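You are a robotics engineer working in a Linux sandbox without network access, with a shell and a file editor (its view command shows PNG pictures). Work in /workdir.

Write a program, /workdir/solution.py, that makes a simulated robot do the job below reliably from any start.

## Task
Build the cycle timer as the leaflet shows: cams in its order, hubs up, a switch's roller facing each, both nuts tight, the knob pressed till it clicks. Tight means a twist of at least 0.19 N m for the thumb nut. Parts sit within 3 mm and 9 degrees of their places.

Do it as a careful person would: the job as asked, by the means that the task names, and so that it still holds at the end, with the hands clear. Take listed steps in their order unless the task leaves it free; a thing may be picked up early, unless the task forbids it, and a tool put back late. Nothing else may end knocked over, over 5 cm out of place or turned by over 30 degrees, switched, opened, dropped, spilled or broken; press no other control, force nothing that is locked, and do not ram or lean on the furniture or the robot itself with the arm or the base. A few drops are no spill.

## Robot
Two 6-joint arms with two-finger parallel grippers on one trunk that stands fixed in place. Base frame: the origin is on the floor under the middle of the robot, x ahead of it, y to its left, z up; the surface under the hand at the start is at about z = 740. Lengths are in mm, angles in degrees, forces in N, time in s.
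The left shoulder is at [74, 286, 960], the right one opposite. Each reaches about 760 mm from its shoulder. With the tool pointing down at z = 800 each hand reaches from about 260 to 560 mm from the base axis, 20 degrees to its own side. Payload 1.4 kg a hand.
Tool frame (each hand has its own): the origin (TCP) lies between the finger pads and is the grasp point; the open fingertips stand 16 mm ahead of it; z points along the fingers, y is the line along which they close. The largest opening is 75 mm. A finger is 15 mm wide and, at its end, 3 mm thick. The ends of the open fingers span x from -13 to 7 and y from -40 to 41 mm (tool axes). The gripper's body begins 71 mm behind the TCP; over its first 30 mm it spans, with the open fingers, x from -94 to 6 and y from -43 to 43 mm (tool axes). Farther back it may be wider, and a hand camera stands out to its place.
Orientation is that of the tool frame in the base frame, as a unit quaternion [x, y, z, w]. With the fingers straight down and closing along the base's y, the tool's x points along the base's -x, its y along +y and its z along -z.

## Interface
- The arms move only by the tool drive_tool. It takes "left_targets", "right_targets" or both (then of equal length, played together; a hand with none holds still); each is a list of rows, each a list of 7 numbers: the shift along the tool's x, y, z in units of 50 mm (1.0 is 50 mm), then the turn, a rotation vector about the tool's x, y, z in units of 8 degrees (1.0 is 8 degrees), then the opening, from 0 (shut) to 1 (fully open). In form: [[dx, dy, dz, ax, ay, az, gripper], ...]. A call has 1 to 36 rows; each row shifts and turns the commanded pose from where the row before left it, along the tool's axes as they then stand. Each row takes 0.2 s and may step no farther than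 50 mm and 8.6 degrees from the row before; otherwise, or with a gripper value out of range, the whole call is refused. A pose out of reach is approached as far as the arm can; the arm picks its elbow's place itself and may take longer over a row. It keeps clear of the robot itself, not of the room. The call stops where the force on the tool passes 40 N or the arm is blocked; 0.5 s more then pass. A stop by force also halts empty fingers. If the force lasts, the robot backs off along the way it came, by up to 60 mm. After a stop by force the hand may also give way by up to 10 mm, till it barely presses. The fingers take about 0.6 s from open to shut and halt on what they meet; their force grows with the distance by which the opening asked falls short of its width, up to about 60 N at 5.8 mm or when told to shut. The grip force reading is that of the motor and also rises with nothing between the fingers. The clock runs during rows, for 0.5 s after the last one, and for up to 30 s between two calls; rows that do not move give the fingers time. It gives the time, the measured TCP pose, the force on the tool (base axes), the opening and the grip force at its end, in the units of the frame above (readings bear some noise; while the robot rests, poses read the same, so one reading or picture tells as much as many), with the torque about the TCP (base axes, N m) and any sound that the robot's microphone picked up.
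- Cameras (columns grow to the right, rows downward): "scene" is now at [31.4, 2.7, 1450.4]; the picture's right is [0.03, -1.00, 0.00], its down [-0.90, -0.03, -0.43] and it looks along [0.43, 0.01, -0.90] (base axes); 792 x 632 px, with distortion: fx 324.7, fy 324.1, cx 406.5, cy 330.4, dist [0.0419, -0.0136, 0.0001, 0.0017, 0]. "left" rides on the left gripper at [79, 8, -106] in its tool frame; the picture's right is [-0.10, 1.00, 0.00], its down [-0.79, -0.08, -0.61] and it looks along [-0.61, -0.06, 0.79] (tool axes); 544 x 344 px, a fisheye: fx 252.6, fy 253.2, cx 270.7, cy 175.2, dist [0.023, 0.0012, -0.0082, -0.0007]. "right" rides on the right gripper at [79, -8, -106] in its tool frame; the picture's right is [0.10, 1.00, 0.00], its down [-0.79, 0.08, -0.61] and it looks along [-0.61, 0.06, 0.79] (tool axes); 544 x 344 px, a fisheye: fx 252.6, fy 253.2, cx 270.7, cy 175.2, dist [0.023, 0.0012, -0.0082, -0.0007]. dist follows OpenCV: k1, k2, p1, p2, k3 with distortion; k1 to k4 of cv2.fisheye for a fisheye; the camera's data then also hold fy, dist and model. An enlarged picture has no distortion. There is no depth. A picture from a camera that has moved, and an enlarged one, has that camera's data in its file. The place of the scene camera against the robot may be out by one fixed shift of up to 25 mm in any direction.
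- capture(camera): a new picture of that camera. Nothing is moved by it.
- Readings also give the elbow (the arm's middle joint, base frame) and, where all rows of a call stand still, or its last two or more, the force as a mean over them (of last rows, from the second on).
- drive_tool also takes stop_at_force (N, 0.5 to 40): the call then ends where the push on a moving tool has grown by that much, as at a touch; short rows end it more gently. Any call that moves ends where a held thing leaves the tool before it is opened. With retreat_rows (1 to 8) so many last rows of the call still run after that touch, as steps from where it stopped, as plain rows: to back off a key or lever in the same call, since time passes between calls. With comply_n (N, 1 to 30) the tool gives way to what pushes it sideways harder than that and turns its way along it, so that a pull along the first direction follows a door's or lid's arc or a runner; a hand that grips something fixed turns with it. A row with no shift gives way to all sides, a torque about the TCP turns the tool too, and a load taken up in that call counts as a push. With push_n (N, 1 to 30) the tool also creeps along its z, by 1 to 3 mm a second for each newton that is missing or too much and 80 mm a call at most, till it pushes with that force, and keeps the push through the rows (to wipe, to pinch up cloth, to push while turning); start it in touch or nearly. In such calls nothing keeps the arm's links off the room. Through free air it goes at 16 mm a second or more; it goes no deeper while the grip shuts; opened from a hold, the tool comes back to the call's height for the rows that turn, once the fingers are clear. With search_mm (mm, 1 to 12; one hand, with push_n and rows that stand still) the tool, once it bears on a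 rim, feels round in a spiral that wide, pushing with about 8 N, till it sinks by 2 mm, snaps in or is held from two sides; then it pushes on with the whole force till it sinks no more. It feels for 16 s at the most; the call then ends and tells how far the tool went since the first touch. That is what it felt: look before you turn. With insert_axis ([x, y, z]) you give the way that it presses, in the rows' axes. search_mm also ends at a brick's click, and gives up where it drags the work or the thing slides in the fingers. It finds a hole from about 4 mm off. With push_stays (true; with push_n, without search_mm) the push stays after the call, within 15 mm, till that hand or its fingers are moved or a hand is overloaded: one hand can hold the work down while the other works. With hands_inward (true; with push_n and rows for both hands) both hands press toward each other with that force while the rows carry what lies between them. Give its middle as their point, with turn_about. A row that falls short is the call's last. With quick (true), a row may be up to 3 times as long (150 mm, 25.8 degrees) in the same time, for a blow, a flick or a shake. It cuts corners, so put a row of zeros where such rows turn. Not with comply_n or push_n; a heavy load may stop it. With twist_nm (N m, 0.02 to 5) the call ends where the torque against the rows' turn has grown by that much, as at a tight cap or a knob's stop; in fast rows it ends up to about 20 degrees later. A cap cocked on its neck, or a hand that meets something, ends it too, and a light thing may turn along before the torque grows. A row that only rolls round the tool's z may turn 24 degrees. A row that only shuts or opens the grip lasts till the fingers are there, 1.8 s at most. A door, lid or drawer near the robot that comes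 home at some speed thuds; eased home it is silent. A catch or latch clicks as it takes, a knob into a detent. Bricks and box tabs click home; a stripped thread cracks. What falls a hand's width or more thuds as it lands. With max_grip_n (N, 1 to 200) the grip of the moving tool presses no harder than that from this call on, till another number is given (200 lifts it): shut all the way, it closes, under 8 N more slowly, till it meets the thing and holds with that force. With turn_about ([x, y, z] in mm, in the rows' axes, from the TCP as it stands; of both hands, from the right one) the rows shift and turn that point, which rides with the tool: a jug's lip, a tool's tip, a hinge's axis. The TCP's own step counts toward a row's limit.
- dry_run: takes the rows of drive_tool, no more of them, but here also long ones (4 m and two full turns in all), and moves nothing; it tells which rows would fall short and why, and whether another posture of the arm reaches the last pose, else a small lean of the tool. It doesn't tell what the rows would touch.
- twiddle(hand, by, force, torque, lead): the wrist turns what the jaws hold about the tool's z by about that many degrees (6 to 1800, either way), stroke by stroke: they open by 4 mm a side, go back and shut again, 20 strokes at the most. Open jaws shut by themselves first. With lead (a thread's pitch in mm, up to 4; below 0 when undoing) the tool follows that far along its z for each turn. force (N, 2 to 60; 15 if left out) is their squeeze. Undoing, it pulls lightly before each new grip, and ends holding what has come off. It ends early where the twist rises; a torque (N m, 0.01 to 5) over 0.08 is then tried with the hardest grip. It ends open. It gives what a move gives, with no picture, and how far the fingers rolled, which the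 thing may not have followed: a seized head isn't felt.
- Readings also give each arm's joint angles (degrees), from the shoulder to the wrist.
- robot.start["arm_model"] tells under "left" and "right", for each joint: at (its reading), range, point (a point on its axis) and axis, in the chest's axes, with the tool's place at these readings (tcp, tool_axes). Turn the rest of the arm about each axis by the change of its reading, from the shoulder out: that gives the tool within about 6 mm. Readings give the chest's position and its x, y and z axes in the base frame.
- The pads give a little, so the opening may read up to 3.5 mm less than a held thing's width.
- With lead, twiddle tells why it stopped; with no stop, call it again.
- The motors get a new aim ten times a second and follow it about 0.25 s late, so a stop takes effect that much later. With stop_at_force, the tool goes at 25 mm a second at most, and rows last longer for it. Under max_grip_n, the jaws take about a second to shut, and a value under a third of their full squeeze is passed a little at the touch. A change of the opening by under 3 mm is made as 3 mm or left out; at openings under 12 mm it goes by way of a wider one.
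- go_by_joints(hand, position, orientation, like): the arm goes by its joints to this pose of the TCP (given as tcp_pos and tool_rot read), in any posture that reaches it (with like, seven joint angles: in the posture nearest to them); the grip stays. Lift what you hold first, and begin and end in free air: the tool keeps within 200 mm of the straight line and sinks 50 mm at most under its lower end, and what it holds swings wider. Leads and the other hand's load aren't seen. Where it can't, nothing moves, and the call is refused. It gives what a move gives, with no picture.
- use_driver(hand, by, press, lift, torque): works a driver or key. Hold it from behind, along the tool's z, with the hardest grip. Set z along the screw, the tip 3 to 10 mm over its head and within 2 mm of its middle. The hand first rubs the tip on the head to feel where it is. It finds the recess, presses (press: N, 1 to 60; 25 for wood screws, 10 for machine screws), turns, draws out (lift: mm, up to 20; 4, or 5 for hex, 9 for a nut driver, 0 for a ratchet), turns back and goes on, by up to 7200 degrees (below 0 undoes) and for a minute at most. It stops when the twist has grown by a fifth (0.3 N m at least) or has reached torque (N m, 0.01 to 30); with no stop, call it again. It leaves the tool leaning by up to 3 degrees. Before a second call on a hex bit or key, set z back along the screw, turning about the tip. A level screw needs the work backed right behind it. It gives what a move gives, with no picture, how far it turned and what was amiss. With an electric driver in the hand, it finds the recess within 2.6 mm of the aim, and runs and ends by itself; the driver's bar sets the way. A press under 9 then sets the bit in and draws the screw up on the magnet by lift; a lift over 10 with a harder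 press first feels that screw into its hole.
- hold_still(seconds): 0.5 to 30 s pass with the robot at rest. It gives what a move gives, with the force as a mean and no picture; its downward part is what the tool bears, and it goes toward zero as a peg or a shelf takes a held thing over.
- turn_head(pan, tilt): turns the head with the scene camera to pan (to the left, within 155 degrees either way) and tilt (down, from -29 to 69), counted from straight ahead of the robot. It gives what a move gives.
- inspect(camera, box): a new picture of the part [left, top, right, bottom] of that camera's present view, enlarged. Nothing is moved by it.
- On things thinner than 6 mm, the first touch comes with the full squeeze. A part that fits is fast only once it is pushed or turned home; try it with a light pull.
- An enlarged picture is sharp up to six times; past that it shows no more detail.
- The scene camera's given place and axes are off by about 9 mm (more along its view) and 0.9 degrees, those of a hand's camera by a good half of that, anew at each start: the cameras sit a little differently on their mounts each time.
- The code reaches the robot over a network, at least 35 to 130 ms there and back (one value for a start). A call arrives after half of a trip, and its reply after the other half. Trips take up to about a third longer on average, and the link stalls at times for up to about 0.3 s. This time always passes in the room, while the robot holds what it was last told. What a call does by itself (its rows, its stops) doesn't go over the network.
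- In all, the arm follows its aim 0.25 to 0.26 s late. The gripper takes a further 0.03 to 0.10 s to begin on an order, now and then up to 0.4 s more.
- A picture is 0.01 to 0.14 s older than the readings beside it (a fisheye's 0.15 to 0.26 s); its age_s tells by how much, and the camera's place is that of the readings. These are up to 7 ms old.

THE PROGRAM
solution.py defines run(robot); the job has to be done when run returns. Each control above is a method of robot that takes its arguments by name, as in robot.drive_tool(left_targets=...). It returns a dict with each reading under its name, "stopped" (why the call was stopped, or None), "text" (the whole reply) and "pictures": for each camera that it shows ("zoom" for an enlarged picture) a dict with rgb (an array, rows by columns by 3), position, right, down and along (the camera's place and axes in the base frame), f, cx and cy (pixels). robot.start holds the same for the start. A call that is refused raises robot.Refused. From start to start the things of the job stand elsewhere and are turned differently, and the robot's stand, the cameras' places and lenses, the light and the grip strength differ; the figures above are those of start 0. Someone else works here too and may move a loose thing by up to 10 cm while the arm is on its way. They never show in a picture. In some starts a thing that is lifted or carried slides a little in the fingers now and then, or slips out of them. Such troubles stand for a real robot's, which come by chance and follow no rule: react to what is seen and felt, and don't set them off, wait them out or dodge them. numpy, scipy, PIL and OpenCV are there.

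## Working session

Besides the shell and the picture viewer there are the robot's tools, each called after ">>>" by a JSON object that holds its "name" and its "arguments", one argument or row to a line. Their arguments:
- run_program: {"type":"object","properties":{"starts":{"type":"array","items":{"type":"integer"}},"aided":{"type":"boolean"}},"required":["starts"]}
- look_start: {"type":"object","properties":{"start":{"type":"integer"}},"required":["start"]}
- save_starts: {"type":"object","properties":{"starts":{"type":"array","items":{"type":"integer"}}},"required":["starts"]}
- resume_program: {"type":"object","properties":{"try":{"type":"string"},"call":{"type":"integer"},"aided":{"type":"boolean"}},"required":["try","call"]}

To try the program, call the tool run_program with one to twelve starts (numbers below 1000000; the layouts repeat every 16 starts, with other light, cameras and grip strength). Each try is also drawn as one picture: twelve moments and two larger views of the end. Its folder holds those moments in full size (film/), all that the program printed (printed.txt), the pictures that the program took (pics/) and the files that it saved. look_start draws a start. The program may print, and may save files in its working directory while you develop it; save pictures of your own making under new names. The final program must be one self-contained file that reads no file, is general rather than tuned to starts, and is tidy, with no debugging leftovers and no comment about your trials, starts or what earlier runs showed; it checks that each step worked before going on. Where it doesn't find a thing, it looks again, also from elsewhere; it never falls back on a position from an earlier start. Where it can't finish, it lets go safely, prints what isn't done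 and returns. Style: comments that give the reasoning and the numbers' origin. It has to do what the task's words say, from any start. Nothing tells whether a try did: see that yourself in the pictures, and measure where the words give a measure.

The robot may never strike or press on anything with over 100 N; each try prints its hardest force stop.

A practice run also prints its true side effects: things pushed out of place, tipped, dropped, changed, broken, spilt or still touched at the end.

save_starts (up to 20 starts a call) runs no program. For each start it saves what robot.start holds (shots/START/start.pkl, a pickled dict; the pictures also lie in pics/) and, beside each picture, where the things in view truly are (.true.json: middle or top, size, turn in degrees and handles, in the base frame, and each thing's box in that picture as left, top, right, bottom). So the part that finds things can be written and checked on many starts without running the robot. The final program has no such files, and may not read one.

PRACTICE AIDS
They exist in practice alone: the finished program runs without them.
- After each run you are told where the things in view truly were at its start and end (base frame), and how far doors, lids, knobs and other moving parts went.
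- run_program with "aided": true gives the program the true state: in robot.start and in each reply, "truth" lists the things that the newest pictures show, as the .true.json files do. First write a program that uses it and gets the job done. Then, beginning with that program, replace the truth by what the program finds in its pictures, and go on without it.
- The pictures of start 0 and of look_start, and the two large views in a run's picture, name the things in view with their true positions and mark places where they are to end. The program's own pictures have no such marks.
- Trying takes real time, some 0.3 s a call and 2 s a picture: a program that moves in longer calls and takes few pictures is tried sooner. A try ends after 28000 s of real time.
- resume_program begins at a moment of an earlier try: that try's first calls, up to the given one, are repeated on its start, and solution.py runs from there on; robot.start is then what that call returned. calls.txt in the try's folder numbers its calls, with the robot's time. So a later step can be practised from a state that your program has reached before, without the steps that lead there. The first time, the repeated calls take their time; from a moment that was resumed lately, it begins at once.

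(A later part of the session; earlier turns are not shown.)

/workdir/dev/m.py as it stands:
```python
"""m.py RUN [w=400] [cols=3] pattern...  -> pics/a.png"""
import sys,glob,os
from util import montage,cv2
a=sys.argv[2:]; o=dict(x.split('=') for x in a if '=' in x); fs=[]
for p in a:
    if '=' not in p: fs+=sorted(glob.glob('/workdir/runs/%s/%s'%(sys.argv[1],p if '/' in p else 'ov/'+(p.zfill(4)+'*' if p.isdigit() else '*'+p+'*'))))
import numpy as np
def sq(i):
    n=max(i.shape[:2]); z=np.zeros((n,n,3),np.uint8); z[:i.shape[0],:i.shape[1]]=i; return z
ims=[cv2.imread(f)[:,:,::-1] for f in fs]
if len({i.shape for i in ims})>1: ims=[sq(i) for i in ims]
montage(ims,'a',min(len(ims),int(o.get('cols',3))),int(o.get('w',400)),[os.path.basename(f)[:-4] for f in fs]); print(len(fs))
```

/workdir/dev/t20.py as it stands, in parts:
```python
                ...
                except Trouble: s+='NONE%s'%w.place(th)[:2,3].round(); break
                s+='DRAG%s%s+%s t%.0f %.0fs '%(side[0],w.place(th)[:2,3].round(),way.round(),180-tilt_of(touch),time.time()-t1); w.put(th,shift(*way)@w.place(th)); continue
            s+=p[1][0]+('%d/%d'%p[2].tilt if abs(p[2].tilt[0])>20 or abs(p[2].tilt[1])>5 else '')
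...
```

View /workdir/pics/a.png

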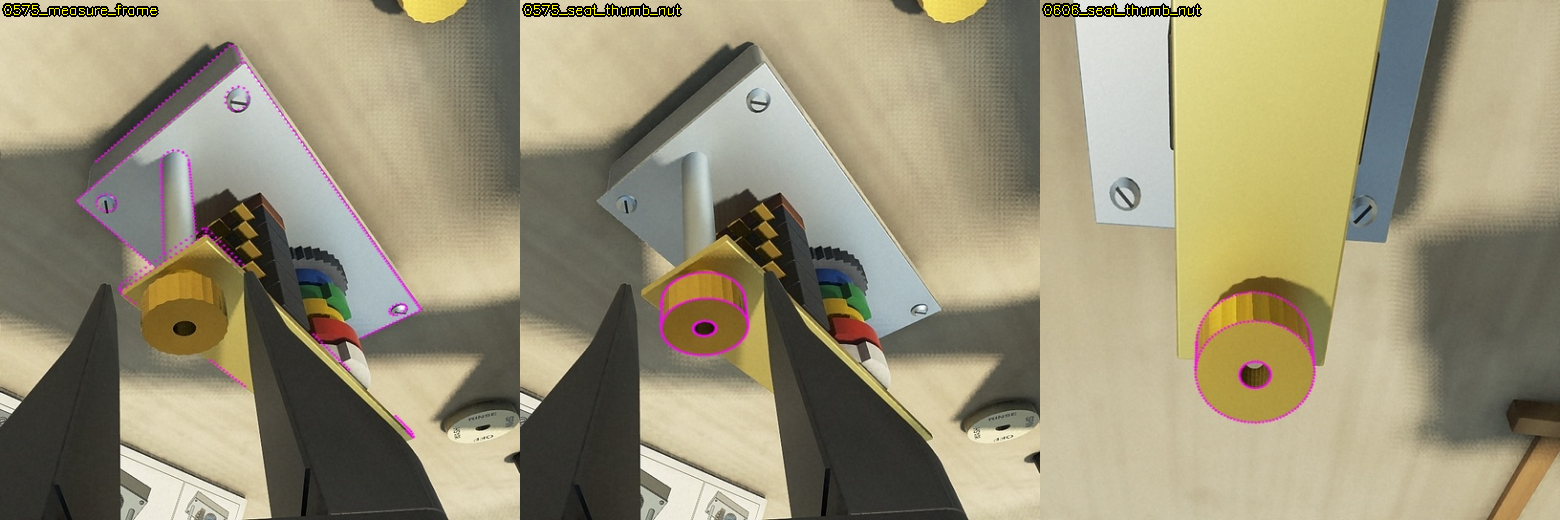

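```bash
cd /workdir; awk '$1>=822 && $1<=1000' runs/022_start34/dbg.txt | grep -v -E "settle|route|learn" | cut -c1-190 | head -70
```

```text
 824 1460.8 stroke 1.48 [ 0.01  0.94 -0.96  0.32  0.23  0.08] aim 1.18 [-3.8, 0.1, 0.8]
 826 1469.8 dragged [576.22 336.68 753.26] [3.3, -2.9, 1.6]
 830 1474.8 fit spot dial score 0.80 n 268 0.68 [764.28 212.6  740.23] 11.11
 830 1474.8 drag dial left [766.66 211.88] [-171.66  133.12] tilt 50
 833 1479.4 fit measure dial score 0.86 n 262 misfit 0.51 spread [ 3.19  2.51  1.08  0.26  0.26 11.39]
 837 1488.2 stroke 1.47 [ 0.03  0.93  0.21 -0.77  0.02  0.01] aim 1.29 [-3.3, -0.1, 1.1]
 839 1497.7 dragged [563.13 334.58 752.73] [3.5, -0.9, 1.1]
 843 1503.4 fit spot dial score 0.80 n 239 0.67 [757.44 214.1  738.81] 19.70
 843 1503.4 drag dial left [758.43 213.82] [-163.43  146.18] tilt 50
 846 1508.4 fit measure dial score 0.86 n 263 misfit 0.51 spread [ 3.06  2.61  1.08  0.26  0.26 11.95]
 850 1517.1 stroke 1.48 [ 0.06  0.6   0.55 -0.84  0.01 -0.03] aim 1.58 [-3.1, 1.0, 3.1]
 852 1526.6 dragged [569.41 346.87 752.11] [3.1, -1.5, 1.4]
 856 1532.2 fit spot dial score 0.80 n 198 0.68 [758.96 214.05 738.29] 20.49
 856 1532.2 drag dial left [759.32 213.93] [-164.32  146.07] tilt 50
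 859 1536.9 fit measure dial score 0.86 n 263 misfit 0.53 spread [ 3.14  2.69  1.08  0.25  0.26 12.49]
 863 1546.1 stroke 1.48 [ 0.02  0.53  0.3  -0.96 -0.09  0.03] aim 1.69 [-5.6, 1.2, 2.6]
 865 1555.6 dragged [567.04 344.42 752.03] [3.5, -1.3, 1.2]
 869 1561.3 fit spot dial score 0.80 n 211 0.67 [747.92 218.29 738.43] 19.53
 869 1561.3 drag dial left [748.35 218.14] [-153.35  141.86] tilt 46
 872 1566.5 fit measure dial score 0.87 n 263 misfit 0.39 spread [ 3.05  2.61  1.04  0.25  0.26 11.77]
 876 1575.2 stroke 1.49 [ 0.03  0.46  0.72 -0.82  0.    0.19] aim 1.80 [-1.5, 0.1, 1.2]
 878 1584.3 dragged [567.57 346.09 752.1 ] [4.3, -1.5, 1.1]
 882 1590.4 fit spot dial score 0.80 n 213 0.67 [739.25 222.9  738.61] 15.74
 882 1590.4 drag dial left [739.88 222.71] [-144.88  137.29] tilt 46
 885 1594.8 fit measure dial score 0.85 n 263 misfit 0.45 spread [ 3.01  2.51  1.06  0.26  0.25 12.06]
 889 1603.7 stroke 1.50 [-0.04  1.17 -1.04 -0.29  0.21  0.04] aim 1.04 [1.2, -0.7, 0.8]
 891 1612.4 dragged [573.07 342.57 753.54] [3.3, -2.3, 1.8]
 895 1617.5 fit spot dial score 0.79 n 223 0.67 [739.18 223.05 739.09] 19.36
 895 1617.5 drag dial left [740.37 222.7 ] [-145.37  137.3 ] tilt 46
 898 1622.1 fit measure dial score 0.87 n 262 misfit 0.58 spread [ 2.98  2.57  1.06  0.25  0.26 12.26]
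 902 1630.9 stroke 1.50 [ 0.1   1.15 -0.57 -0.26 -0.11 -0.13] aim 1.22 [-6.0, 0.8, 1.4]
 903 1633.0 STOPPED drive_tool stopped in row 8 (left hand): the force on the tool passed its limit at 40 N (the readings are from after the stop); the commanded pose is now the measured one
 903 1633.0 dragged [704.22 232.51 757.55] [0.6, 0.3, 0.8]
 907 1638.1 fit spot dial score 0.80 n 217 0.68 [741.02 226.66 739.46] 20.14
 907 1638.1 drag dial left [742.53 226.24] [-147.53  133.76] tilt 46
 910 1642.6 fit measure dial score 0.85 n 262 misfit 0.64 spread [ 3.01  2.59  1.06  0.25  0.26 11.94]
 914 1651.6 stroke 1.50 [ 0.07  1.3  -0.64 -0.34 -0.09  0.13] aim 1.13 [-8.5, -0.3, 3.7]
 916 1660.3 dragged [571.56 342.12 753.11] [3.8, -2.5, 1.9]
 920 1665.6 fit spot dial score 0.80 n 212 0.68 [740.05 224.15 738.42] 22.20
 920 1665.6 drag dial left [740.47 224.01] [-145.47  135.99] tilt 46
 923 1670.2 fit measure dial score 0.87 n 264 misfit 0.54 spread [ 2.95  2.62  1.06  0.25  0.26 12.  ]
 927 1679.3 stroke 1.50 [-0.08  0.43 -0.11 -0.5   0.1  -0.  ] aim 2.00 [-3.4, -0.1, 2.2]
 928 1681.4 STOPPED drive_tool stopped in row 8 (left hand): the force on the tool passed its limit at 40 N (the readings are from after the stop); the commanded pose is now the measured one
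 928 1681.4 dragged [704.49 231.45 757.39] [0.6, 0.0, 0.3]
 932 1686.5 fit spot dial score 0.79 n 216 0.68 [741.74 226.37 739.57] 15.95
 932 1686.5 drag dial left [743.31 225.94] [-148.31  134.06] tilt 46
 935 1690.9 fit measure dial score 0.87 n 263 misfit 0.50 spread [ 3.06  2.54  1.06  0.26  0.25 11.91]
 939 1699.7 stroke 1.50 [ 0.02  1.06 -0.32 -0.62  0.07 -0.11] aim 1.31 [-5.8, 0.4, 2.5]
 941 1708.5 dragged [572.69 340.33 753.38] [4.0, -2.6, 2.6]
 945 1713.6 fit spot dial score 0.79 n 213 0.66 [740.28 223.09 739.  ] 16.19
 945 1713.6 drag dial left [741.29 222.81] [-146.29  137.19] tilt 46
 948 1717.9 fit measure dial score 0.86 n 263 misfit 0.53 spread [ 3.02  2.53  1.06  0.26  0.25 12.11]
 952 1726.6 stroke 1.50 [ 0.11  0.63  0.46 -1.48 -0.03  0.01] aim 1.57 [-4.5, 0.5, 3.4]
 954 1735.3 dragged [575.12 342.17 753.33] [4.7, -1.5, 1.9]
 958 1740.5 fit spot dial score 0.79 n 216 0.67 [741.63 222.74 738.79] 16.12
 958 1740.5 drag dial left [742.38 222.53] [-147.38  137.47] tilt 46
 961 1744.7 fit measure dial score 0.85 n 262 misfit 0.53 spread [ 3.05  2.56  1.06  0.26  0.25 11.83]
 965 1753.4 stroke 1.49 [-0.04  0.83  0.22 -0.65 -0.02  0.04] aim 1.39 [-5.6, 0.1, 2.7]
 966 1755.5 STOPPED drive_tool stopped in row 8 (left hand): the force on the tool passed its limit at 40 N (the readings are from after the stop); the commanded pose is now the measured one
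 966 1755.5 dragged [706.32 230.66 757.32] [-1.3, 0.4, -0.3]
 967 1756.9 TROUBLE the dial could not be picked up
 973 1763.3 fit spot dial score 0.79 n 228 0.66 [743.37 226.06 739.94] 20.39
 973 1763.3 drag dial left [745.19 225.55] [-165.19  134.45] tilt 46
 976 1768.1 fit measure dial score 0.86 n 262 misfit 0.23 spread [ 2.99  2.6   1.03  0.25  0.25 11.82]
 980 1776.8 stroke 1.50 [-0.03  1.19 -1.21  0.1   0.13  0.13] aim 1.07 [-3.6, 0.7, 1.2]
 982 1786.1 dragged [552.58 338.22 751.71] [3.4, -3.0, 1.7]
 986 1791.8 fit spot dial score 0.80 n 246 0.69 [728.23 228.87 739.19] 15.89
 986 1791.8 drag dial left [729.39 228.52] [-149.39  146.48] tilt 43
 989 1795.8 fit measure dial score 0.85 n 263 misfit 0.48 spread [ 2.94  2.53  1.07  0.26  0.25 11.48]
 993 1804.5 stroke 1.52 [ 0.06  0.91 -0.85 -0.2  -0.06  0.06] aim 1.36 [-5.0, 0.2, 2.3]
```

```bash
cd /workdir; ls runs/022_start34/film; awk '$1>=805 && $1<=824 || $1>=993 && $1<=1022' runs/022_start34/dbg.txt | grep -v -E "route|learn" | cut -c1-190 | head -30; grep -E "^ ?(836|901|926|964) " runs/022_start34/dbg.txt
```

```text
00_0s.png
01_37s.png
02_113s.png
03_182s.png
04_287s.png
05_445s.png
06_679s.png
07_838s.png
08_1038s.png
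09_1276s.png
10_1748s.png
11_1942s.png
 806 1431.4 wring 2.00 [0.26, 0.3, 0.23] [6.6, -4.4, 2.0] 57.50 J6 -84.31 1.54 [-1.54 -0.34 -2.81]
 807 1432.7 wring 4.00 [0.1, 0.11, 0.27] [-3.0, 0.5, -1.8] 58.10 J6 -82.29 1.65 [-2.56  0.11 -1.9 ]
 808 1433.9 wring 6.00 [-0.11, -0.16, 0.34] [2.8, -3.1, 1.0] 57.60 J6 -81.02 2.52 [-1.93 -0.4  -2.45]
 809 1435.2 wring 7.30 [-0.14, -0.06, 0.31] [3.8, -2.2, 1.3] 58.00 J6 -79.21 2.10 [-2.62  0.27 -2.2 ]
 810 1436.4 wring 8.60 [-0.01, -0.15, 0.37] [-0.4, -0.9, 1.3] 58.00 J6 -78.58 2.85 [-2.14  0.17 -2.27]
 811 1437.6 wring 9.90 [-0.03, -0.2, 0.36] [-0.8, -0.1, -0.3] 57.60 J6 -76.99 2.65 [-2.11  0.18 -2.29]
 812 1438.9 wring 11.20 [0.28, 0.16, 0.42] [4.2, -3.8, 1.3] 58.10 J6 -75.70 2.74 [-2.24  0.19 -2.35]
 813 1440.1 wring 12.50 [-0.01, -0.13, 0.4] [0.8, -1.9, 0.3] 58.10 J6 -74.24 2.66 [-2.33  0.41 -2.1 ]
 817 1445.5 ==== STEP 15 dial  real 4485 cpu 108
 817 1445.5 drag dial left [765.23 213.25] [-155.23  131.75] tilt 50
 820 1452.1 fit measure dial score 0.86 n 261 misfit 0.58 spread [2.99 2.29 1.09 0.26 0.26 6.49]
 823 1459.2 settle [-0.04 -1.05  0.88 -0.43  0.24 -0.08] droop [-0.02  0.43  0.25  0.05 -0.22 -0.06] at [ -8.  75.  47.   8. -11.  55.]
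 824 1460.8 stroke 1.48 [ 0.01  0.94 -0.96  0.32  0.23  0.08] aim 1.18 [-3.8, 0.1, 0.8]
 993 1804.5 stroke 1.52 [ 0.06  0.91 -0.85 -0.2  -0.06  0.06] aim 1.36 [-5.0, 0.2, 2.3]
 995 1813.4 dragged [564.37 368.23 761.56] [3.2, 0.3, 3.1]
 999 1817.9 fit spot dial score 0.88 n 263 0.85 [596.44 356.8  738.99] 14.66
 999 1817.9 plan dial left cost 10.8 315 (20, 0) [596.93 356.83] None
1002 1821.3 fit measure dial score 0.86 n 261 misfit 0.13 spread [2.12 1.86 0.96 0.25 0.25 6.26]
1004 1825.7 settle [ 0.12  0.34 -0.33  0.19  0.06  0.11] droop [-0.04  0.15  0.27 -0.12  0.05 -0.  ] at [  8.  65.  54.  45. -14.  36.]
1005 1827.4 stroke 1.72 [-0.08  0.73 -0.46  0.33  0.02 -0.  ] aim 1.62 [-4.2, -0.8, 4.1]
1005 1827.4 pick off [-0.01  0.98  0.21  0.01  0.16  0.04]
1006 1829.2 grip 51.00 51.90 26.50
1008 1830.8 fit load dial score 0.75 n 209 [ 0.54 -0.45 -0.58  0.25  0.2  -0.2 ]
1008 1830.8 turn cost 2.07 short 4.00
1011 1835.9 fit load dial score 0.84 n 208 [ 0.2  -0.23 -0.28  0.03  0.03  0.06]
1012 1835.9 fit measure frame score 0.66 n 575 misfit 0.00 spread [1.27 1.28 1.   0.25 0.25 0.25]
1014 1840.5 settle [ 0.05  0.19  0.48 -0.41 -0.24  0.01] droop [ 0.    0.27  0.16 -0.06  0.07  0.04] at [-23.  49.  55.  69.  18. -75.]
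1015 1840.5 fit load dial score 0.84 n 208 [ 0.02 -0.02 -0.02 -0.   -0.02  0.  ]
1016 1840.5 fit measure frame score 0.67 n 577 misfit 0.00 spread [1.21 1.22 1.   0.25 0.25 0.25]
1016 1840.5 miss 1.65 [-1.52  0.65 19.58 -0.05  0.15 -0.13] height 2.6
 836 1486.5 settle [ 0.12 -0.3  -0.34  0.52  0.1   0.16] droop [-0.04  0.26  0.42 -0.1  -0.14 -0.09] at [-8. 76. 47.  7. -9. 53.]
 901 1629.2 settle [-0.11 -0.45  0.46 -0.14  0.18  0.14] droop [ 0.02  0.19  0.07  0.11  0.04 -0.07] at [ -6.  73.  47.  15. -16.  47.]
 926 1677.6 settle [ 0.07  0.01  0.58 -0.23  0.03 -0.01] droop [-0.02 -0.03  0.22  0.01  0.06 -0.05] at [ -6.  73.  48.  14. -13.  44.]
 964 1751.7 settle [ 0.1  -0.05 -0.28 -0.3  -0.07 -0.01] droop [-0.07  0.2   0.12  0.15  0.14 -0.03] at [-8. 74. 46. 14. -6. 37.]
```

View /workdir/runs/022_start34/film.png

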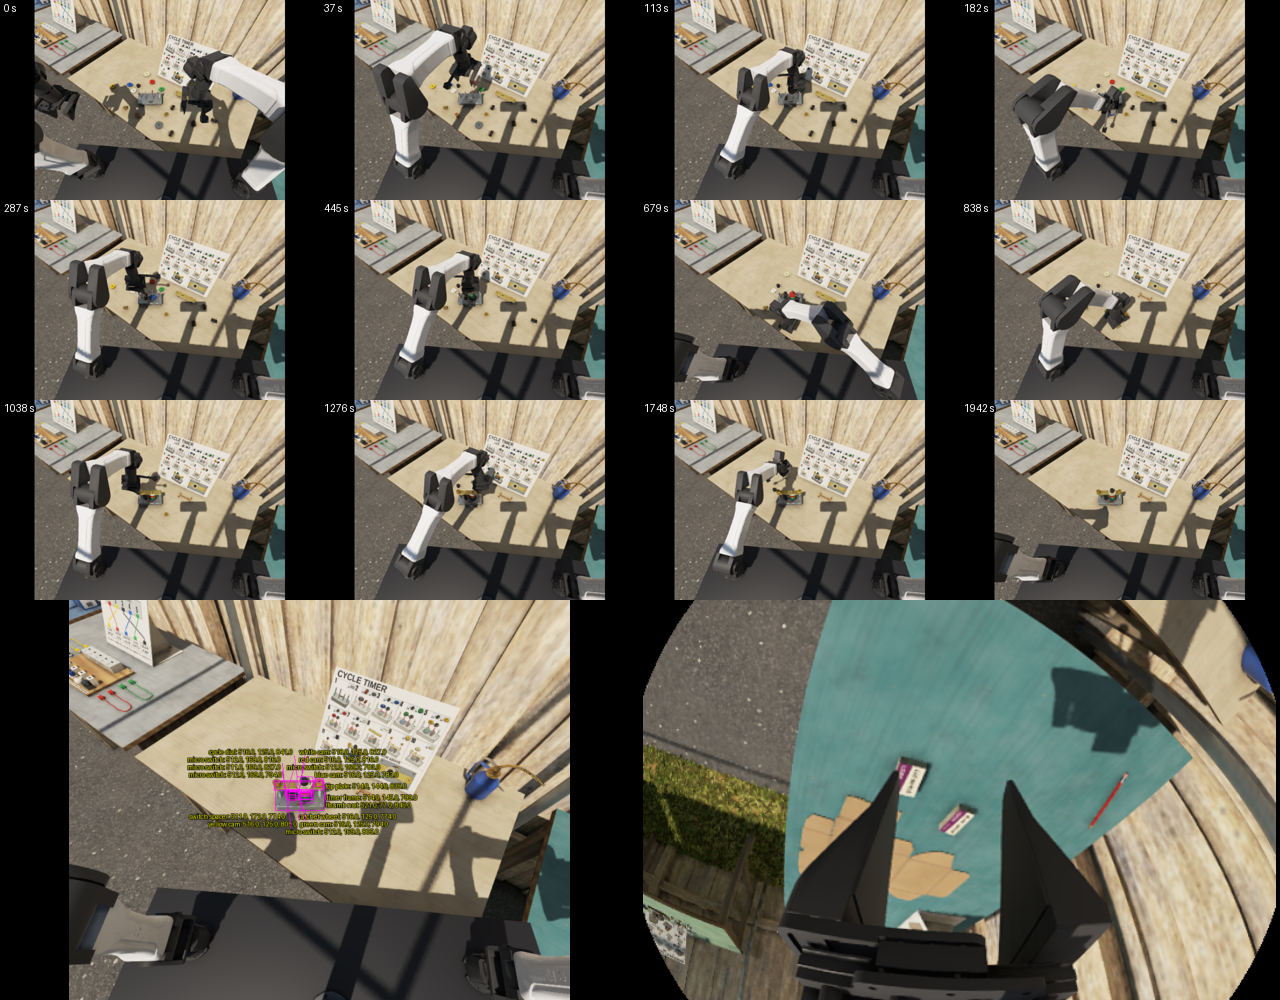

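```bash
cd /workdir; grep -h -E " drag " -A9 runs/021_start0/dbg.txt runs/021_start14/dbg.txt runs/022_start43/dbg.txt | grep -E "drag|settle|spot" | cut -c1-190; cd dev; sed -i 's/180-tilt_of(touch),time.time()-t1)/180-tilt_of(touch),deg(np.arcsin(touch[2,1])))/; s/t%.0f %.0fs /t%.0f r%.0f /' t20.py; (python3 t20.py 0 7 > /tmp/a.txt & python3 t20.py 11 14 > /tmp/b.txt; wait); cat /tmp/a.txt /tmp/b.txt
```

```text
  12    7.6 drag switch right [ 665.49 -391.7 ] [-70.49  16.7 ] tilt 36
  28   61.8 drag switch right [ 653.21 -401.12] [-73.21  26.12] tilt 36
  34   70.6 settle [-0.06 -0.04 -0.45  0.14  0.02  0.07] droop [0.  0.  0.2 0.  0.  0. ] at [-11.  63.  61.  20.  -0.   6.]
  36   76.0 dragged [ 583.7  -381.96  765.97] [3.7, -1.3, 4.6]
  41   80.6 fit spot switch score 0.74 n 302 0.74 [ 588.8  -381.81  738.87] -95.05
  31   59.7 drag switch right [ 640.04 -109.64] [-180.04 -115.36] tilt 36
 392  571.5 drag switch left [636.17  14.06] [-161.17   75.94] tilt 31
 398  587.0 settle [ 0.11 -0.04 -0.25 -0.07 -0.16  0.15] droop [ 0.    0.12  0.16  0.06  0.05 -0.03] at [-33.  68.  56.  21.   6. 102.]
 400  595.9 dragged [477.05  90.97 769.15] [2.2, -0.9, 2.3]
 404  602.6 fit spot switch score 0.82 n 293 0.76 [485.04  90.69 740.52] 76.31
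0 17s  sp:r ra:l sw:r bl:r sw:r gr:l sw:r ye:l sw:r re:l>r sw:DRAGr[ 648. -403.]+[-128.   13.] t25 r14 r wh:l to:r-10/14>l th:r30/0 th:r di:l>r
7 14s  sp:r>l ra:l sw:l bl:l sw:r>l gr:l sw:r>l ye:l sw:r>l re:l sw:DRAGr[ 625. -100.]+[-30. -35.] t25 r14 r30/0>l wh:l to:r>l th:l th:l di:l
11 14s  sp:l ra:l>l sw:l bl:l sw:l gr:l sw:l>l ye:l sw:DRAGl[637.  11.]+[-162.   79.] t31 r-29 l>l re:l sw:r>l wh:l to:l30/0 th:l th:l di:l
14 21s  sp:r ra:l sw:r>l bl:l>l sw:l gr:l sw:DRAGr[ 643. -104.]+[-183. -106.] t36 r0 r>l ye:l-28/0>l sw:r>l re:l sw:r>l wh:l to:r>l th:l th:l di:l
```

```bash
cd /workdir; awk '$1>=620 && $1<=890' runs/022_start36/dbg.txt | grep -v -E "settle|route|learn|stroke|measure frame" | cut -c1-160 | head -90
```

```text
 621  934.4 plan top plate left cost 5.6 180 (0, 0) [405.09  39.1 ] None
 624  936.5 fit measure top plate score 0.50 n 315 misfit 0.57 spread [1.24 1.24 0.87 0.25 0.25 0.33]
 627  942.4 pick off [-0.86 -0.94 -1.2   0.18 -0.23 -0.01]
 628  944.2 grip 33.50 34.00 29.60
 630  945.8 fit load top plate score 0.48 n 246 [-3.26 -0.65 -2.49 -0.22  1.68  0.15]
 630  945.8 turn cost 3.94 short 4.00
 632  951.8 STOPPED drive_tool stopped in row 19 (left hand): the held thing left the tool; the commanded pose is now the measured one | time: 951.8 left_tcp_po
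 632  951.8 TROUBLE the left arm was stopped: stopped in row 19 (left hand): the held thing left the tool; the commanded pose is now the measured one
 635  953.5 fit seat top plate score 0.33 n 179 [ 0.52  0.01 11.95 -0.01 -0.07  0.41] [0.18 0.2  0.23 0.22 0.21 0.21 0.19 0.18 0.33 0.31]
 638  958.3 fit seat top plate score 0.11 n 308 [ 0.02  0.04  8.42 -0.12  0.05  0.09] [0.08 0.08 0.08 0.08 0.08 0.11 0.11 0.09 0.09 0.07]
 641  963.6 fit seat top plate score 0.18 n 302 [-0.07  0.08  1.97 -0.03  0.08  0.09] [0.18 0.18 0.18 0.16 0.16 0.14 0.14 0.13 0.15 0.15]
 644  971.9 fit seat top plate score 0.20 n 260 [-0.08 -0.27 10.35  0.04 -0.1  -0.4 ] [0.11 0.11 0.12 0.14 0.15 0.18 0.2  0.2  0.2  0.19]
 644  971.9 TROUBLE the top plate is not on its seat
 649  977.5 fit spot top plate score 0.75 n 374 0.65 [462.3  187.8  734.77] 97.34
 649  977.5 plan top plate left cost 16.3 0 (0, 0) [463.13 188.55] [430. 300.]
 652  981.8 fit measure top plate score 0.37 n 357 misfit 0.76 spread [2.   2.07 0.92 0.26 0.25 0.53]
 652  981.8 fit measure top plate score 0.39 n 331 misfit 0.70 spread [2.   2.07 0.92 0.26 0.25 0.53]
 664  991.8 fit spot top plate score 0.82 n 392 0.77 [455.75 187.37 746.36] 97.53
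 664  991.8 survey: missing []
 664  991.8 plan top plate left cost 5.7 180 (0, 0) [455.86 187.39] None
 667 1000.9 fit measure top plate score 0.37 n 265 misfit 1.24 spread [2.   2.19 0.89 0.26 0.25 0.52]
 667 1000.9 fit measure top plate score 0.45 n 251 misfit 1.72 spread [2.   2.19 0.89 0.26 0.25 0.52]
 667 1000.9 plan top plate left cost 10.7 180 (0, 0) [459.59 202.96] None
 670 1003.8 fit measure top plate score 0.36 n 313 misfit 1.06 spread [1.67 1.51 0.89 0.26 0.25 0.45]
 670 1003.8 fit measure top plate score 0.33 n 313 misfit 0.90 spread [1.67 1.51 0.89 0.26 0.25 0.45]
 682 1012.6 fit spot top plate score 0.82 n 392 0.77 [455.76 187.38 746.31] 97.53
 682 1012.6 survey: missing []
 682 1012.6 plan top plate left cost 5.6 180 (0, 0) [455.86 187.4 ] None
 685 1022.3 fit measure top plate score 0.36 n 284 misfit 1.38 spread [2.   2.19 0.89 0.26 0.25 0.52]
 685 1022.3 fit measure top plate score 0.44 n 253 misfit 1.75 spread [2.   2.19 0.89 0.26 0.25 0.52]
 685 1022.3 plan top plate left cost 11.0 180 (0, 0) [459.62 203.12] None
 688 1025.1 fit measure top plate score 0.34 n 313 misfit 0.92 spread [1.73 1.51 0.89 0.26 0.25 0.45]
 688 1025.1 fit measure top plate score 0.34 n 313 misfit 0.92 spread [1.73 1.51 0.89 0.26 0.25 0.45]
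 700 1034.1 fit spot top plate score 0.82 n 392 0.76 [455.73 187.38 746.3 ] 97.54
 700 1034.1 survey: missing []
 700 1034.1 plan top plate left cost 5.6 180 (0, 0) [455.85 187.4 ] None
 703 1043.6 fit measure top plate score 0.35 n 287 misfit 1.41 spread [2.   2.19 0.88 0.26 0.25 0.52]
 703 1043.6 fit measure top plate score 0.45 n 253 misfit 1.65 spread [2.   2.19 0.88 0.26 0.25 0.52]
 703 1043.6 plan top plate left cost 11.1 180 (0, 0) [459.87 202.43] None
 706 1046.6 fit measure top plate score 0.38 n 314 misfit 0.90 spread [1.71 1.51 0.89 0.26 0.25 0.45]
 706 1046.6 fit measure top plate score 0.38 n 314 misfit 0.90 spread [1.71 1.51 0.89 0.26 0.25 0.45]
 718 1055.5 fit spot top plate score 0.82 n 392 0.76 [455.72 187.37 746.27] 97.53
 718 1055.5 survey: missing []
 718 1055.5 plan top plate left cost 5.6 180 (0, 0) [455.85 187.4 ] None
 721 1065.0 fit measure top plate score 0.36 n 284 misfit 1.41 spread [2.   2.19 0.89 0.26 0.25 0.52]
 721 1065.0 fit measure top plate score 0.45 n 257 misfit 1.76 spread [2.   2.19 0.89 0.26 0.25 0.52]
 721 1065.0 plan top plate left cost 7.4 180 (0, 0) [459.01 196.2 ] None
 724 1068.0 fit measure top plate score 0.36 n 291 misfit 0.85 spread [1.49 1.42 0.89 0.26 0.25 0.38]
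 724 1068.0 fit measure top plate score 0.36 n 291 misfit 0.85 spread [1.49 1.42 0.89 0.26 0.25 0.38]
 736 1076.8 fit spot top plate score 0.81 n 392 0.75 [455.95 188.17 746.25] 97.55
 736 1076.8 survey: missing []
 736 1076.8 plan top plate left cost 5.7 180 (0, 0) [456.04 188.19] None
 739 1086.2 fit measure top plate score 0.38 n 284 misfit 1.34 spread [1.99 2.18 0.89 0.26 0.25 0.51]
 739 1086.2 fit measure top plate score 0.38 n 284 misfit 1.34 spread [1.99 2.18 0.89 0.26 0.25 0.51]
 751 1095.1 fit spot top plate score 0.81 n 392 0.76 [455.93 188.16 746.3 ] 97.55
 751 1095.1 survey: missing []
 751 1095.1 plan top plate left cost 5.7 180 (0, 0) [456.04 188.19] None
 754 1104.6 fit measure top plate score 0.36 n 285 misfit 1.22 spread [1.99 2.18 0.89 0.26 0.25 0.51]
 754 1104.6 fit measure top plate score 0.36 n 285 misfit 1.22 spread [1.99 2.18 0.89 0.26 0.25 0.51]
 766 1113.5 fit spot top plate score 0.81 n 392 0.75 [455.95 188.17 746.28] 97.55
 766 1113.5 survey: missing []
 766 1113.5 plan top plate left cost 5.7 180 (0, 0) [456.04 188.19] None
 769 1122.8 fit measure top plate score 0.38 n 284 misfit 1.43 spread [1.99 2.18 0.89 0.26 0.25 0.51]
 769 1122.8 fit measure top plate score 0.42 n 248 misfit 1.47 spread [1.99 2.18 0.89 0.26 0.25 0.51]
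 769 1122.8 TROUBLE the top plate could not be picked up
 778 1134.5 plan top plate left cost 8.8 180 (0, 0) [457.53 204.75] None
 781 1137.2 fit measure top plate score 0.35 n 311 misfit 1.04 spread [1.48 1.51 0.89 0.26 0.25 0.45]
 781 1137.2 fit measure top plate score 0.35 n 311 misfit 1.04 spread [1.48 1.51 0.89 0.26 0.25 0.45]
 793 1146.1 fit spot top plate score 0.81 n 392 0.75 [455.94 188.16 746.32] 97.55
 793 1146.1 survey: missing []
 793 1146.1 plan top plate left cost 5.7 180 (0, 0) [456.04 188.18] None
 796 1155.3 fit measure top plate score 0.40 n 287 misfit 1.31 spread [1.99 2.17 0.88 0.26 0.25 0.51]
 796 1155.3 fit measure top plate score 0.45 n 250 misfit 1.27 spread [1.99 2.17 0.88 0.26 0.25 0.51]
 796 1155.3 plan top plate left cost 13.8 0 (10, 0) [461.53 204.66] None
 799 1163.1 fit measure top plate score 0.21 n 313 misfit 1.03 spread [1.45 1.52 0.93 0.26 0.25 0.44]
 799 1163.1 fit measure top plate score 0.14 n 177 misfit 1.96 spread [1.45 1.52 0.93 0.26 0.25 0.44]
 802 1168.1 fit spot top plate score 0.82 n 376 0.73 [460.87 190.68 735.88] 97.18
 802 1168.1 plan top plate left cost 9.8 180 (0, 0) [460.68 190.13] None
 805 1172.4 fit measure top plate score 0.39 n 303 misfit 0.80 spread [1.91 1.96 0.88 0.26 0.25 0.57]
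 805 1172.4 fit measure top plate score 0.39 n 303 misfit 0.80 spread [1.91 1.96 0.88 0.26 0.25 0.57]
 817 1181.4 fit spot top plate score 0.81 n 392 0.75 [455.96 188.15 746.35] 97.54
 817 1181.4 survey: missing []
 817 1181.4 plan top plate left cost 5.7 180 (0, 0) [456.05 188.17] None
 820 1190.7 fit measure top plate score 0.35 n 285 misfit 1.12 spread [1.99 2.17 0.88 0.26 0.25 0.51]
 820 1190.7 fit measure top plate score 0.42 n 256 misfit 1.19 spread [1.99 2.17 0.88 0.26 0.25 0.51]
 820 1190.7 plan top plate left cost 13.8 0 (10, 0) [461.26 203.04] None
 823 1198.8 fit measure top plate score 0.27 n 313 misfit 1.07 spread [1.6  1.53 0.92 0.26 0.25 0.44]
 823 1198.8 fit measure top plate score 0.17 n 177 misfit 1.85 spread [1.6  1.53 0.92 0.26 0.25 0.44]
 835 1208.6 fit spot top plate score 0.81 n 392 0.75 [455.95 188.15 746.35] 97.55
 835 1208.6 survey: missing []
```

```bash
cd /workdir; awk '$1>=507 && $1<=621' runs/022_start36/dbg.txt | grep -v -E "settle|route|learn|stroke|measure frame|survey" | cut -c1-140 | head -50; cd dev; python3 m.py 022_start36 cols=3 w=480 0624 0630 0652 0664 0667 0670
```

```text
 511  761.1 fit measure top plate score 0.73 n 257 misfit 1.53 spread [2.43 2.7  1.53 0.35 0.35 0.64]
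 514  766.8 pick off [ 0.92  3.07 -2.99 -0.45  0.28  0.28]
 515  768.6 grip 33.10 34.00 27.10
 517  770.0 fit load top plate score 0.68 n 203 [-0.77  0.09  2.15  0.23  2.29 -1.94]
 519  774.9 STOPPED drive_tool stopped in row 12 (right hand): the held thing left the tool; the commanded pose is now the measured one | ti
 519  774.9 TROUBLE the right arm was stopped: stopped in row 12 (right hand): the held thing left the tool; the commanded pose is now the m
 524  779.7 fit spot top plate score 0.67 n 374 0.57 [473.04  -5.87 738.49] -28.77
 524  779.7 plan top plate left cost 13.4 0 (20, 0) [472.23  -7.03] None
 529  793.2 fit measure top plate score 0.43 n 269 misfit 0.79 spread [2.16 2.21 0.94 0.26 0.25 0.65]
 532  799.1 pick off [-0.84 -0.95 -1.42  0.2  -0.24  0.03]
 533  801.9 grip 0.00 34.00 43.90
 535  804.6 plan top plate left cost 13.4 0 (20, 0) [471.99  -5.07] None
 538  806.6 fit measure top plate score 0.40 n 274 misfit 0.83 spread [1.29 1.41 0.94 0.26 0.25 0.39]
 538  806.6 fit measure top plate score 0.44 n 243 misfit 0.88 spread [1.29 1.41 0.94 0.26 0.25 0.39]
 538  806.6 plan top plate left cost 12.4 0 (10, 0) [460.93  -0.43] None
 541  809.4 fit measure top plate score 0.43 n 314 misfit 0.86 spread [1.38 1.5  0.91 0.25 0.25 0.42]
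 544  815.2 pick off [-0.05 -0.65 -1.14  0.05 -0.05 -0.13]
 545  818.0 grip 0.00 34.00 1.50
 547  820.8 plan top plate left cost 12.6 0 (10, 0) [463.53  -0.57] None
 550  822.8 fit measure top plate score 0.45 n 392 misfit 0.76 spread [1.21 1.3  0.91 0.25 0.25 0.35]
 553  828.6 pick off [-1.09 -1.06 -2.76  0.08 -0.37  0.08]
 554  831.4 grip 0.00 34.00 43.90
 556  834.2 plan top plate left cost 13.4 0 (20, 0) [469.69  -7.16] None
 559  836.3 fit measure top plate score 0.50 n 263 misfit 0.70 spread [1.4  1.53 0.94 0.26 0.25 0.44]
 562  842.1 pick off [-2.61  0.25 -0.92 -0.08 -0.42 -0.14]
 563  844.9 grip 0.00 34.00 0.20
 565  847.5 plan top plate left cost 13.4 0 (20, 0) [469.8  -7.5] None
 568  849.5 fit measure top plate score 0.42 n 272 misfit 0.70 spread [1.19 1.31 0.94 0.26 0.25 0.35]
 571  855.3 pick off [-4.85  0.45 -3.27  0.2  -0.76  0.1 ]
 572  858.3 grip 0.00 34.00 0.10
 574  861.1 plan top plate left cost 13.4 0 (20, 0) [469.32  -7.59] None
 577  863.1 fit measure top plate score 0.12 n 305 misfit 1.67 spread [1.11 1.23 0.94 0.26 0.25 0.32]
 577  863.1 fit measure top plate score 0.34 n 218 misfit 0.81 spread [1.11 1.23 0.94 0.26 0.25 0.32]
 591  883.6 fit spot top plate score 0.82 n 392 0.75 [404.17  24.46 743.29] -27.03
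 591  883.6 plan top plate left cost 11.4 0 (0, -5) [402.78  24.35] None
 594  892.6 fit measure top plate score 0.45 n 314 misfit 0.71 spread [2.03 1.99 0.87 0.25 0.25 0.56]
 597  898.4 pick off [ 1.08 -0.87  1.17 -0.07  0.37  0.09]
 598  901.4 grip 0.00 34.00 0.00
 600  904.8 plan top plate left cost 11.4 0 (0, -5) [406.22  23.45] None
 603  906.9 fit measure top plate score 0.23 n 375 misfit 0.55 spread [1.35 1.4  0.87 0.25 0.25 0.39]
 603  906.9 fit measure top plate score 0.49 n 357 misfit 0.72 spread [1.35 1.4  0.87 0.25 0.25 0.39]
 603  906.9 plan top plate left cost 5.6 180 (0, 0) [404.18  38.75] None
 606  909.4 fit measure top plate score 0.43 n 315 misfit 0.57 spread [1.55 1.51 0.87 0.25 0.25 0.45]
 609  915.2 pick off [-0.83  0.94 -1.02 -0.05 -0.18  0.  ]
 610  918.0 grip 0.00 34.00 0.10
 612  920.8 plan top plate left cost 5.6 180 (0, 0) [405.02  38.96] None
 615  922.8 fit measure top plate score 0.48 n 315 misfit 0.58 spread [1.31 1.31 0.87 0.25 0.25 0.36]
 618  928.6 pick off [-0.76  0.82 -0.16  0.    0.04 -0.15]
 619  931.6 grip 0.40 34.00 0.10
 621  934.4 plan top plate left cost 5.6 180 (0, 0) [405.09  39.1 ] None
6
```

View /workdir/pics/a.png

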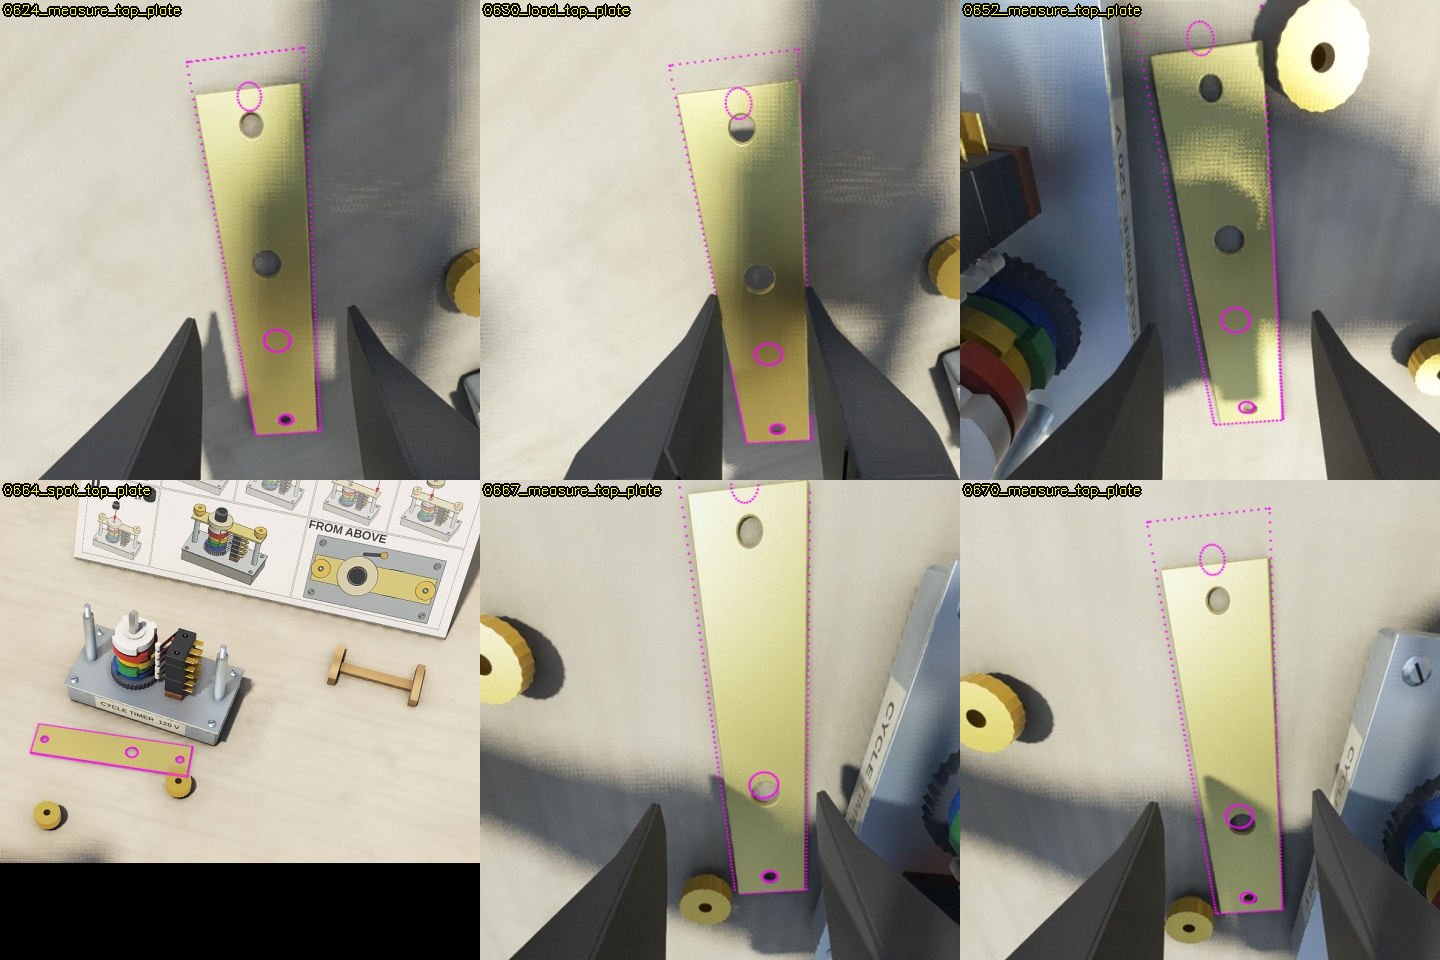

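```bash
cd /workdir
awk '$1>=948 && $1<=961' runs/022_start36/dbg.txt | cut -c1-170; awk '$1>=660 && $1<=669' runs/022_start34/dbg.txt | cut -c1-260 | tail -4; grep -E "^66[4-8] " runs/022_start34/calls.txt;  grep -E "CONTACT|WIGGLED" runs/022_start33/dbg.txt | cut -c1-130
```

```text
 948 1408.1 fit measure frame score 0.72 n 591 misfit 0.00 spread [1.13 1.28 1.09 0.25 0.25 0.25]
 948 1408.1 learn frame left score 0.72 surprise 2.1 [ 2.19 -0.6  -0.43  0.13 -0.23 -0.21]
 948 1408.1 fit seat thumb nut score 0.84 n 231 [ 0.03  0.16  4.37 -0.15 -0.73  0.01] [0.15 0.84 0.84 0.84 0.84 0.84 0.15 0.17]
 950 1415.4 turned 150.00 [-0.15  0.19 -3.33 -0.35  0.41  0.22] [-0.02, -0.09, 0.01]
 954 1423.1 fit measure frame score 0.60 n 600 misfit 0.00 spread [1.12 1.27 1.09 0.25 0.25 0.25]
 954 1423.1 learn frame left score 0.60 surprise 5.3 [ 2.92 -3.38 -1.41  0.58  0.17 -0.16]
 954 1423.1 fit seat thumb nut score 0.21 n 231 [ 0.    0.1   4.08 -0.2  -0.21 -0.04] [0.05 0.19 0.21 0.21 0.2  0.04 0.1  0.09]
 954 1423.1 TROUBLE the thumb nut was lost from sight
 957 1426.7 TROUBLE a pose is out of the left arm's reach
 961 1429.9 fit measure frame score 0.71 n 563 misfit 0.00 spread [1.24 1.38 1.09 0.26 0.25 0.25]
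 961 1429.9 learn frame left score 0.71 surprise 1.4 [ 0.14  0.29 -1.28  0.13 -0.36 -0.08]
 961 1429.9 fit seat thumb nut score 0.88 n 221 [ 0.03  0.25  4.38 -0.34 -0.56  0.05] [0.12 0.88 0.88 0.88 0.87 0.88 0.14 0.12]
 961 1429.9 turning left 190.00 40.00 [  0. 160.   0.]
 664 1143.1 wring 13.90 [-0.08, 0.24, 0.37] [2.7, -0.4, 3.1] 58.50 J6 -101.99 2.93 [ 0.02 -0.46 -2.55]
 665 1144.4 wring 15.20 [-0.06, -0.04, 0.38] [3.1, -0.5, 1.7] 58.20 J6 -100.21 2.47 [-0.43 -0.61 -2.44]
 666 1145.6 wring 16.50 [-0.07, 0.08, 0.42] [2.8, -1.0, 2.8] 57.70 J6 -99.31 2.91 [-0.17 -0.61 -2.5 ]
 667 1147.1 TEXT drive_tool left hand out of reach, approached as far as the arm can: row 1 (row 1: the arm can't take that pose from this posture; short by 0.0 mm and 3.0 degrees)
664 1143.1 s drive_tool
665 1144.4 s drive_tool
666 1145.6 s drive_tool
667 1147.1 s drive_tool
668 1148.5 s drive_tool
  46   81.2 CONTACT spacer [ 2.21 -0.3  64.6  -0.36 -0.15 -0.09] depth -1.6 cam [ -6.96 -80.93] (0, 0)
  49   87.6 WIGGLED spacer [ 2.31 -0.72 64.77 -0.44 -0.5  -0.24] depth -1.8
  59   97.7 CONTACT spacer [-0.73 -0.2  52.24  0.12  0.99 -0.08] depth 10.8 cam [ -7.45 -81.78] (0, 0)
  86  133.6 CONTACT ratchet wheel [ 0.02 -0.38 81.3   0.22 -0.4  -0.21] depth 7.3 cam [ 16.28 -97.65] (0, 0)
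 113  169.3 CONTACT switch [-0.19  0.01 45.38 -0.41 -0.55  0.06] depth 9.6 cam [92.35 -6.38] (0, 0)
 140  207.1 CONTACT blue cam [ 0.39  0.14 71.97  0.15 -0.46 -0.23] depth 8.6 cam [ 16.08 -92.62] (0, 0)
 167  245.9 CONTACT switch [-2.   -0.36 35.57 -0.46 -0.01  0.25] depth 8.4 cam [76.   -9.36] (0, 0)
 197  290.5 CONTACT green cam [ 0.57 -0.84 57.67 -0.48 -1.34  0.08] depth 11.9 cam [ 5.92 78.29] (0, 0)
 238  352.0 CONTACT switch [-0.18 -0.13 30.8  -0.51 -0.04  0.19] depth 2.2 cam [78.13 -8.66] (0, 0)
 241  358.5 WIGGLED switch [-0.94  0.37 30.95 -0.3   0.3   0.13] depth 2.0
 251  368.6 CONTACT switch [ 0.06  1.13 30.94 -0.71 -0.2   0.33] depth 2.1 cam [77.93 -7.34] (0, 0)
 254  375.3 WIGGLED switch [-0.01  0.38 31.12 -0.24 -0.08 -0.12] depth 1.9
 270  392.0 CONTACT switch [-2.87 -1.02 22.82 -0.48 -0.77  0.66] depth 10.2 cam [73.64 -9.89] (-1.6, 0)
 294  424.8 CONTACT yellow cam [ 0.09 -0.12 46.45 -0.32  0.7  -0.13] depth 12.2 cam [74.03 -7.72] (0, 0)
 352  522.5 CONTACT switch [-0.19 -0.06 19.96 -0.39 -0.09  0.24] depth 2.0 cam [78.34 -8.55] (0, 0)
 355  529.1 WIGGLED switch [-2.56  0.51 12.94  0.17  0.33  0.05] depth 9.1
 385  569.3 CONTACT red cam [-0.05 -0.46 38.91 -0.58  0.14  0.11] depth 8.7 cam [99.11 19.53] (0, 0)
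 433  647.8 CONTACT switch [-1.09  0.2   9.19 -0.13  0.08 -0.03] depth 1.8 cam [77.91 -9.25] (0, 0)
 436  654.3 WIGGLED switch [-0.53 -0.03  9.08  0.11  0.37 -0.07] depth 1.9
 452  670.9 CONTACT switch [ 0.31  0.56  9.01  0.13 -0.09 -0.48] depth 2.0 cam [78.7  -9.86] (0, 0)
 455  677.5 WIGGLED switch [-0.23  0.93  9.02 -0.08 -0.1   0.05] depth 2.0
 465  687.5 CONTACT switch [-2.37  0.42  1.13  0.22 -0.49 -0.19] depth 9.9 cam [75.04 -9.85] (-1.6, 0)
 489  720.8 CONTACT white cam [-0.21 -0.76 27.25 -0.55 -0.18 -0.  ] depth 9.3 cam [74.47 35.74] (0, 0)
 534  799.2 CONTACT top plate [ 0.43 -0.42 12.45 -0.37 -1.35 -0.01] depth 11.7 cam [78.54 -6.83] (0, 0)
 564  837.8 CONTACT thumb nut [ 0.24 -1.61  7.76  0.45  0.4  -0.41] depth 2.9 cam [49.28 40.29] (0, 0)
 567  844.2 WIGGLED thumb nut [ 0.02 -1.62  7.22  0.31  0.31 -0.04] depth 3.5
 577  854.3 CONTACT thumb nut [ 0.14 -1.71  6.01 -0.29 -0.31 -0.01] depth 4.7 cam [47.15 43.19] (0, 0)
 701 1119.6 CONTACT thumb nut [0.2  0.23 6.46 0.34 1.01 0.3 ] depth 4.2 cam [-118.24   41.5 ] (0, 0)
 814 1374.2 CONTACT dial [-2.18 -0.33 22.91  0.3  -0.11 -0.06] depth -1.8 cam [75.39 12.88] (0, 0)
 817 1380.6 WIGGLED dial [-1.83  0.15 23.44  0.38  0.38  0.04] depth -2.3
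 830 1393.7 CONTACT dial [-0.72  0.48 22.75  0.1  -0.05  0.12] depth -1.7 cam [77.29 14.59] (0, 0)
 833 1400.0 WIGGLED dial [-0.97  0.21 23.24  0.43  0.69 -0.25] depth -2.1
 840 1406.6 CONTACT dial [-2.99  0.08 22.68  0.02  0.27 -0.07] depth -1.6 cam [75.89 13.99] (-1.6, 0)
 843 1412.9 WIGGLED dial [-2.36  0.52 23.57  0.07  0.8  -0.14] depth -2.5
 853 1422.8 CONTACT dial [ 1.41 -0.11 14.83 -0.1   0.21  0.19] depth 6.3 cam [79.12 14.15] (1.6, 0)
 889 1469.8 CONTACT knob [ 1.04  0.26  4.57  0.07 -1.14  0.32] depth 8.5 cam [19.04 43.76] (0, 0)
```

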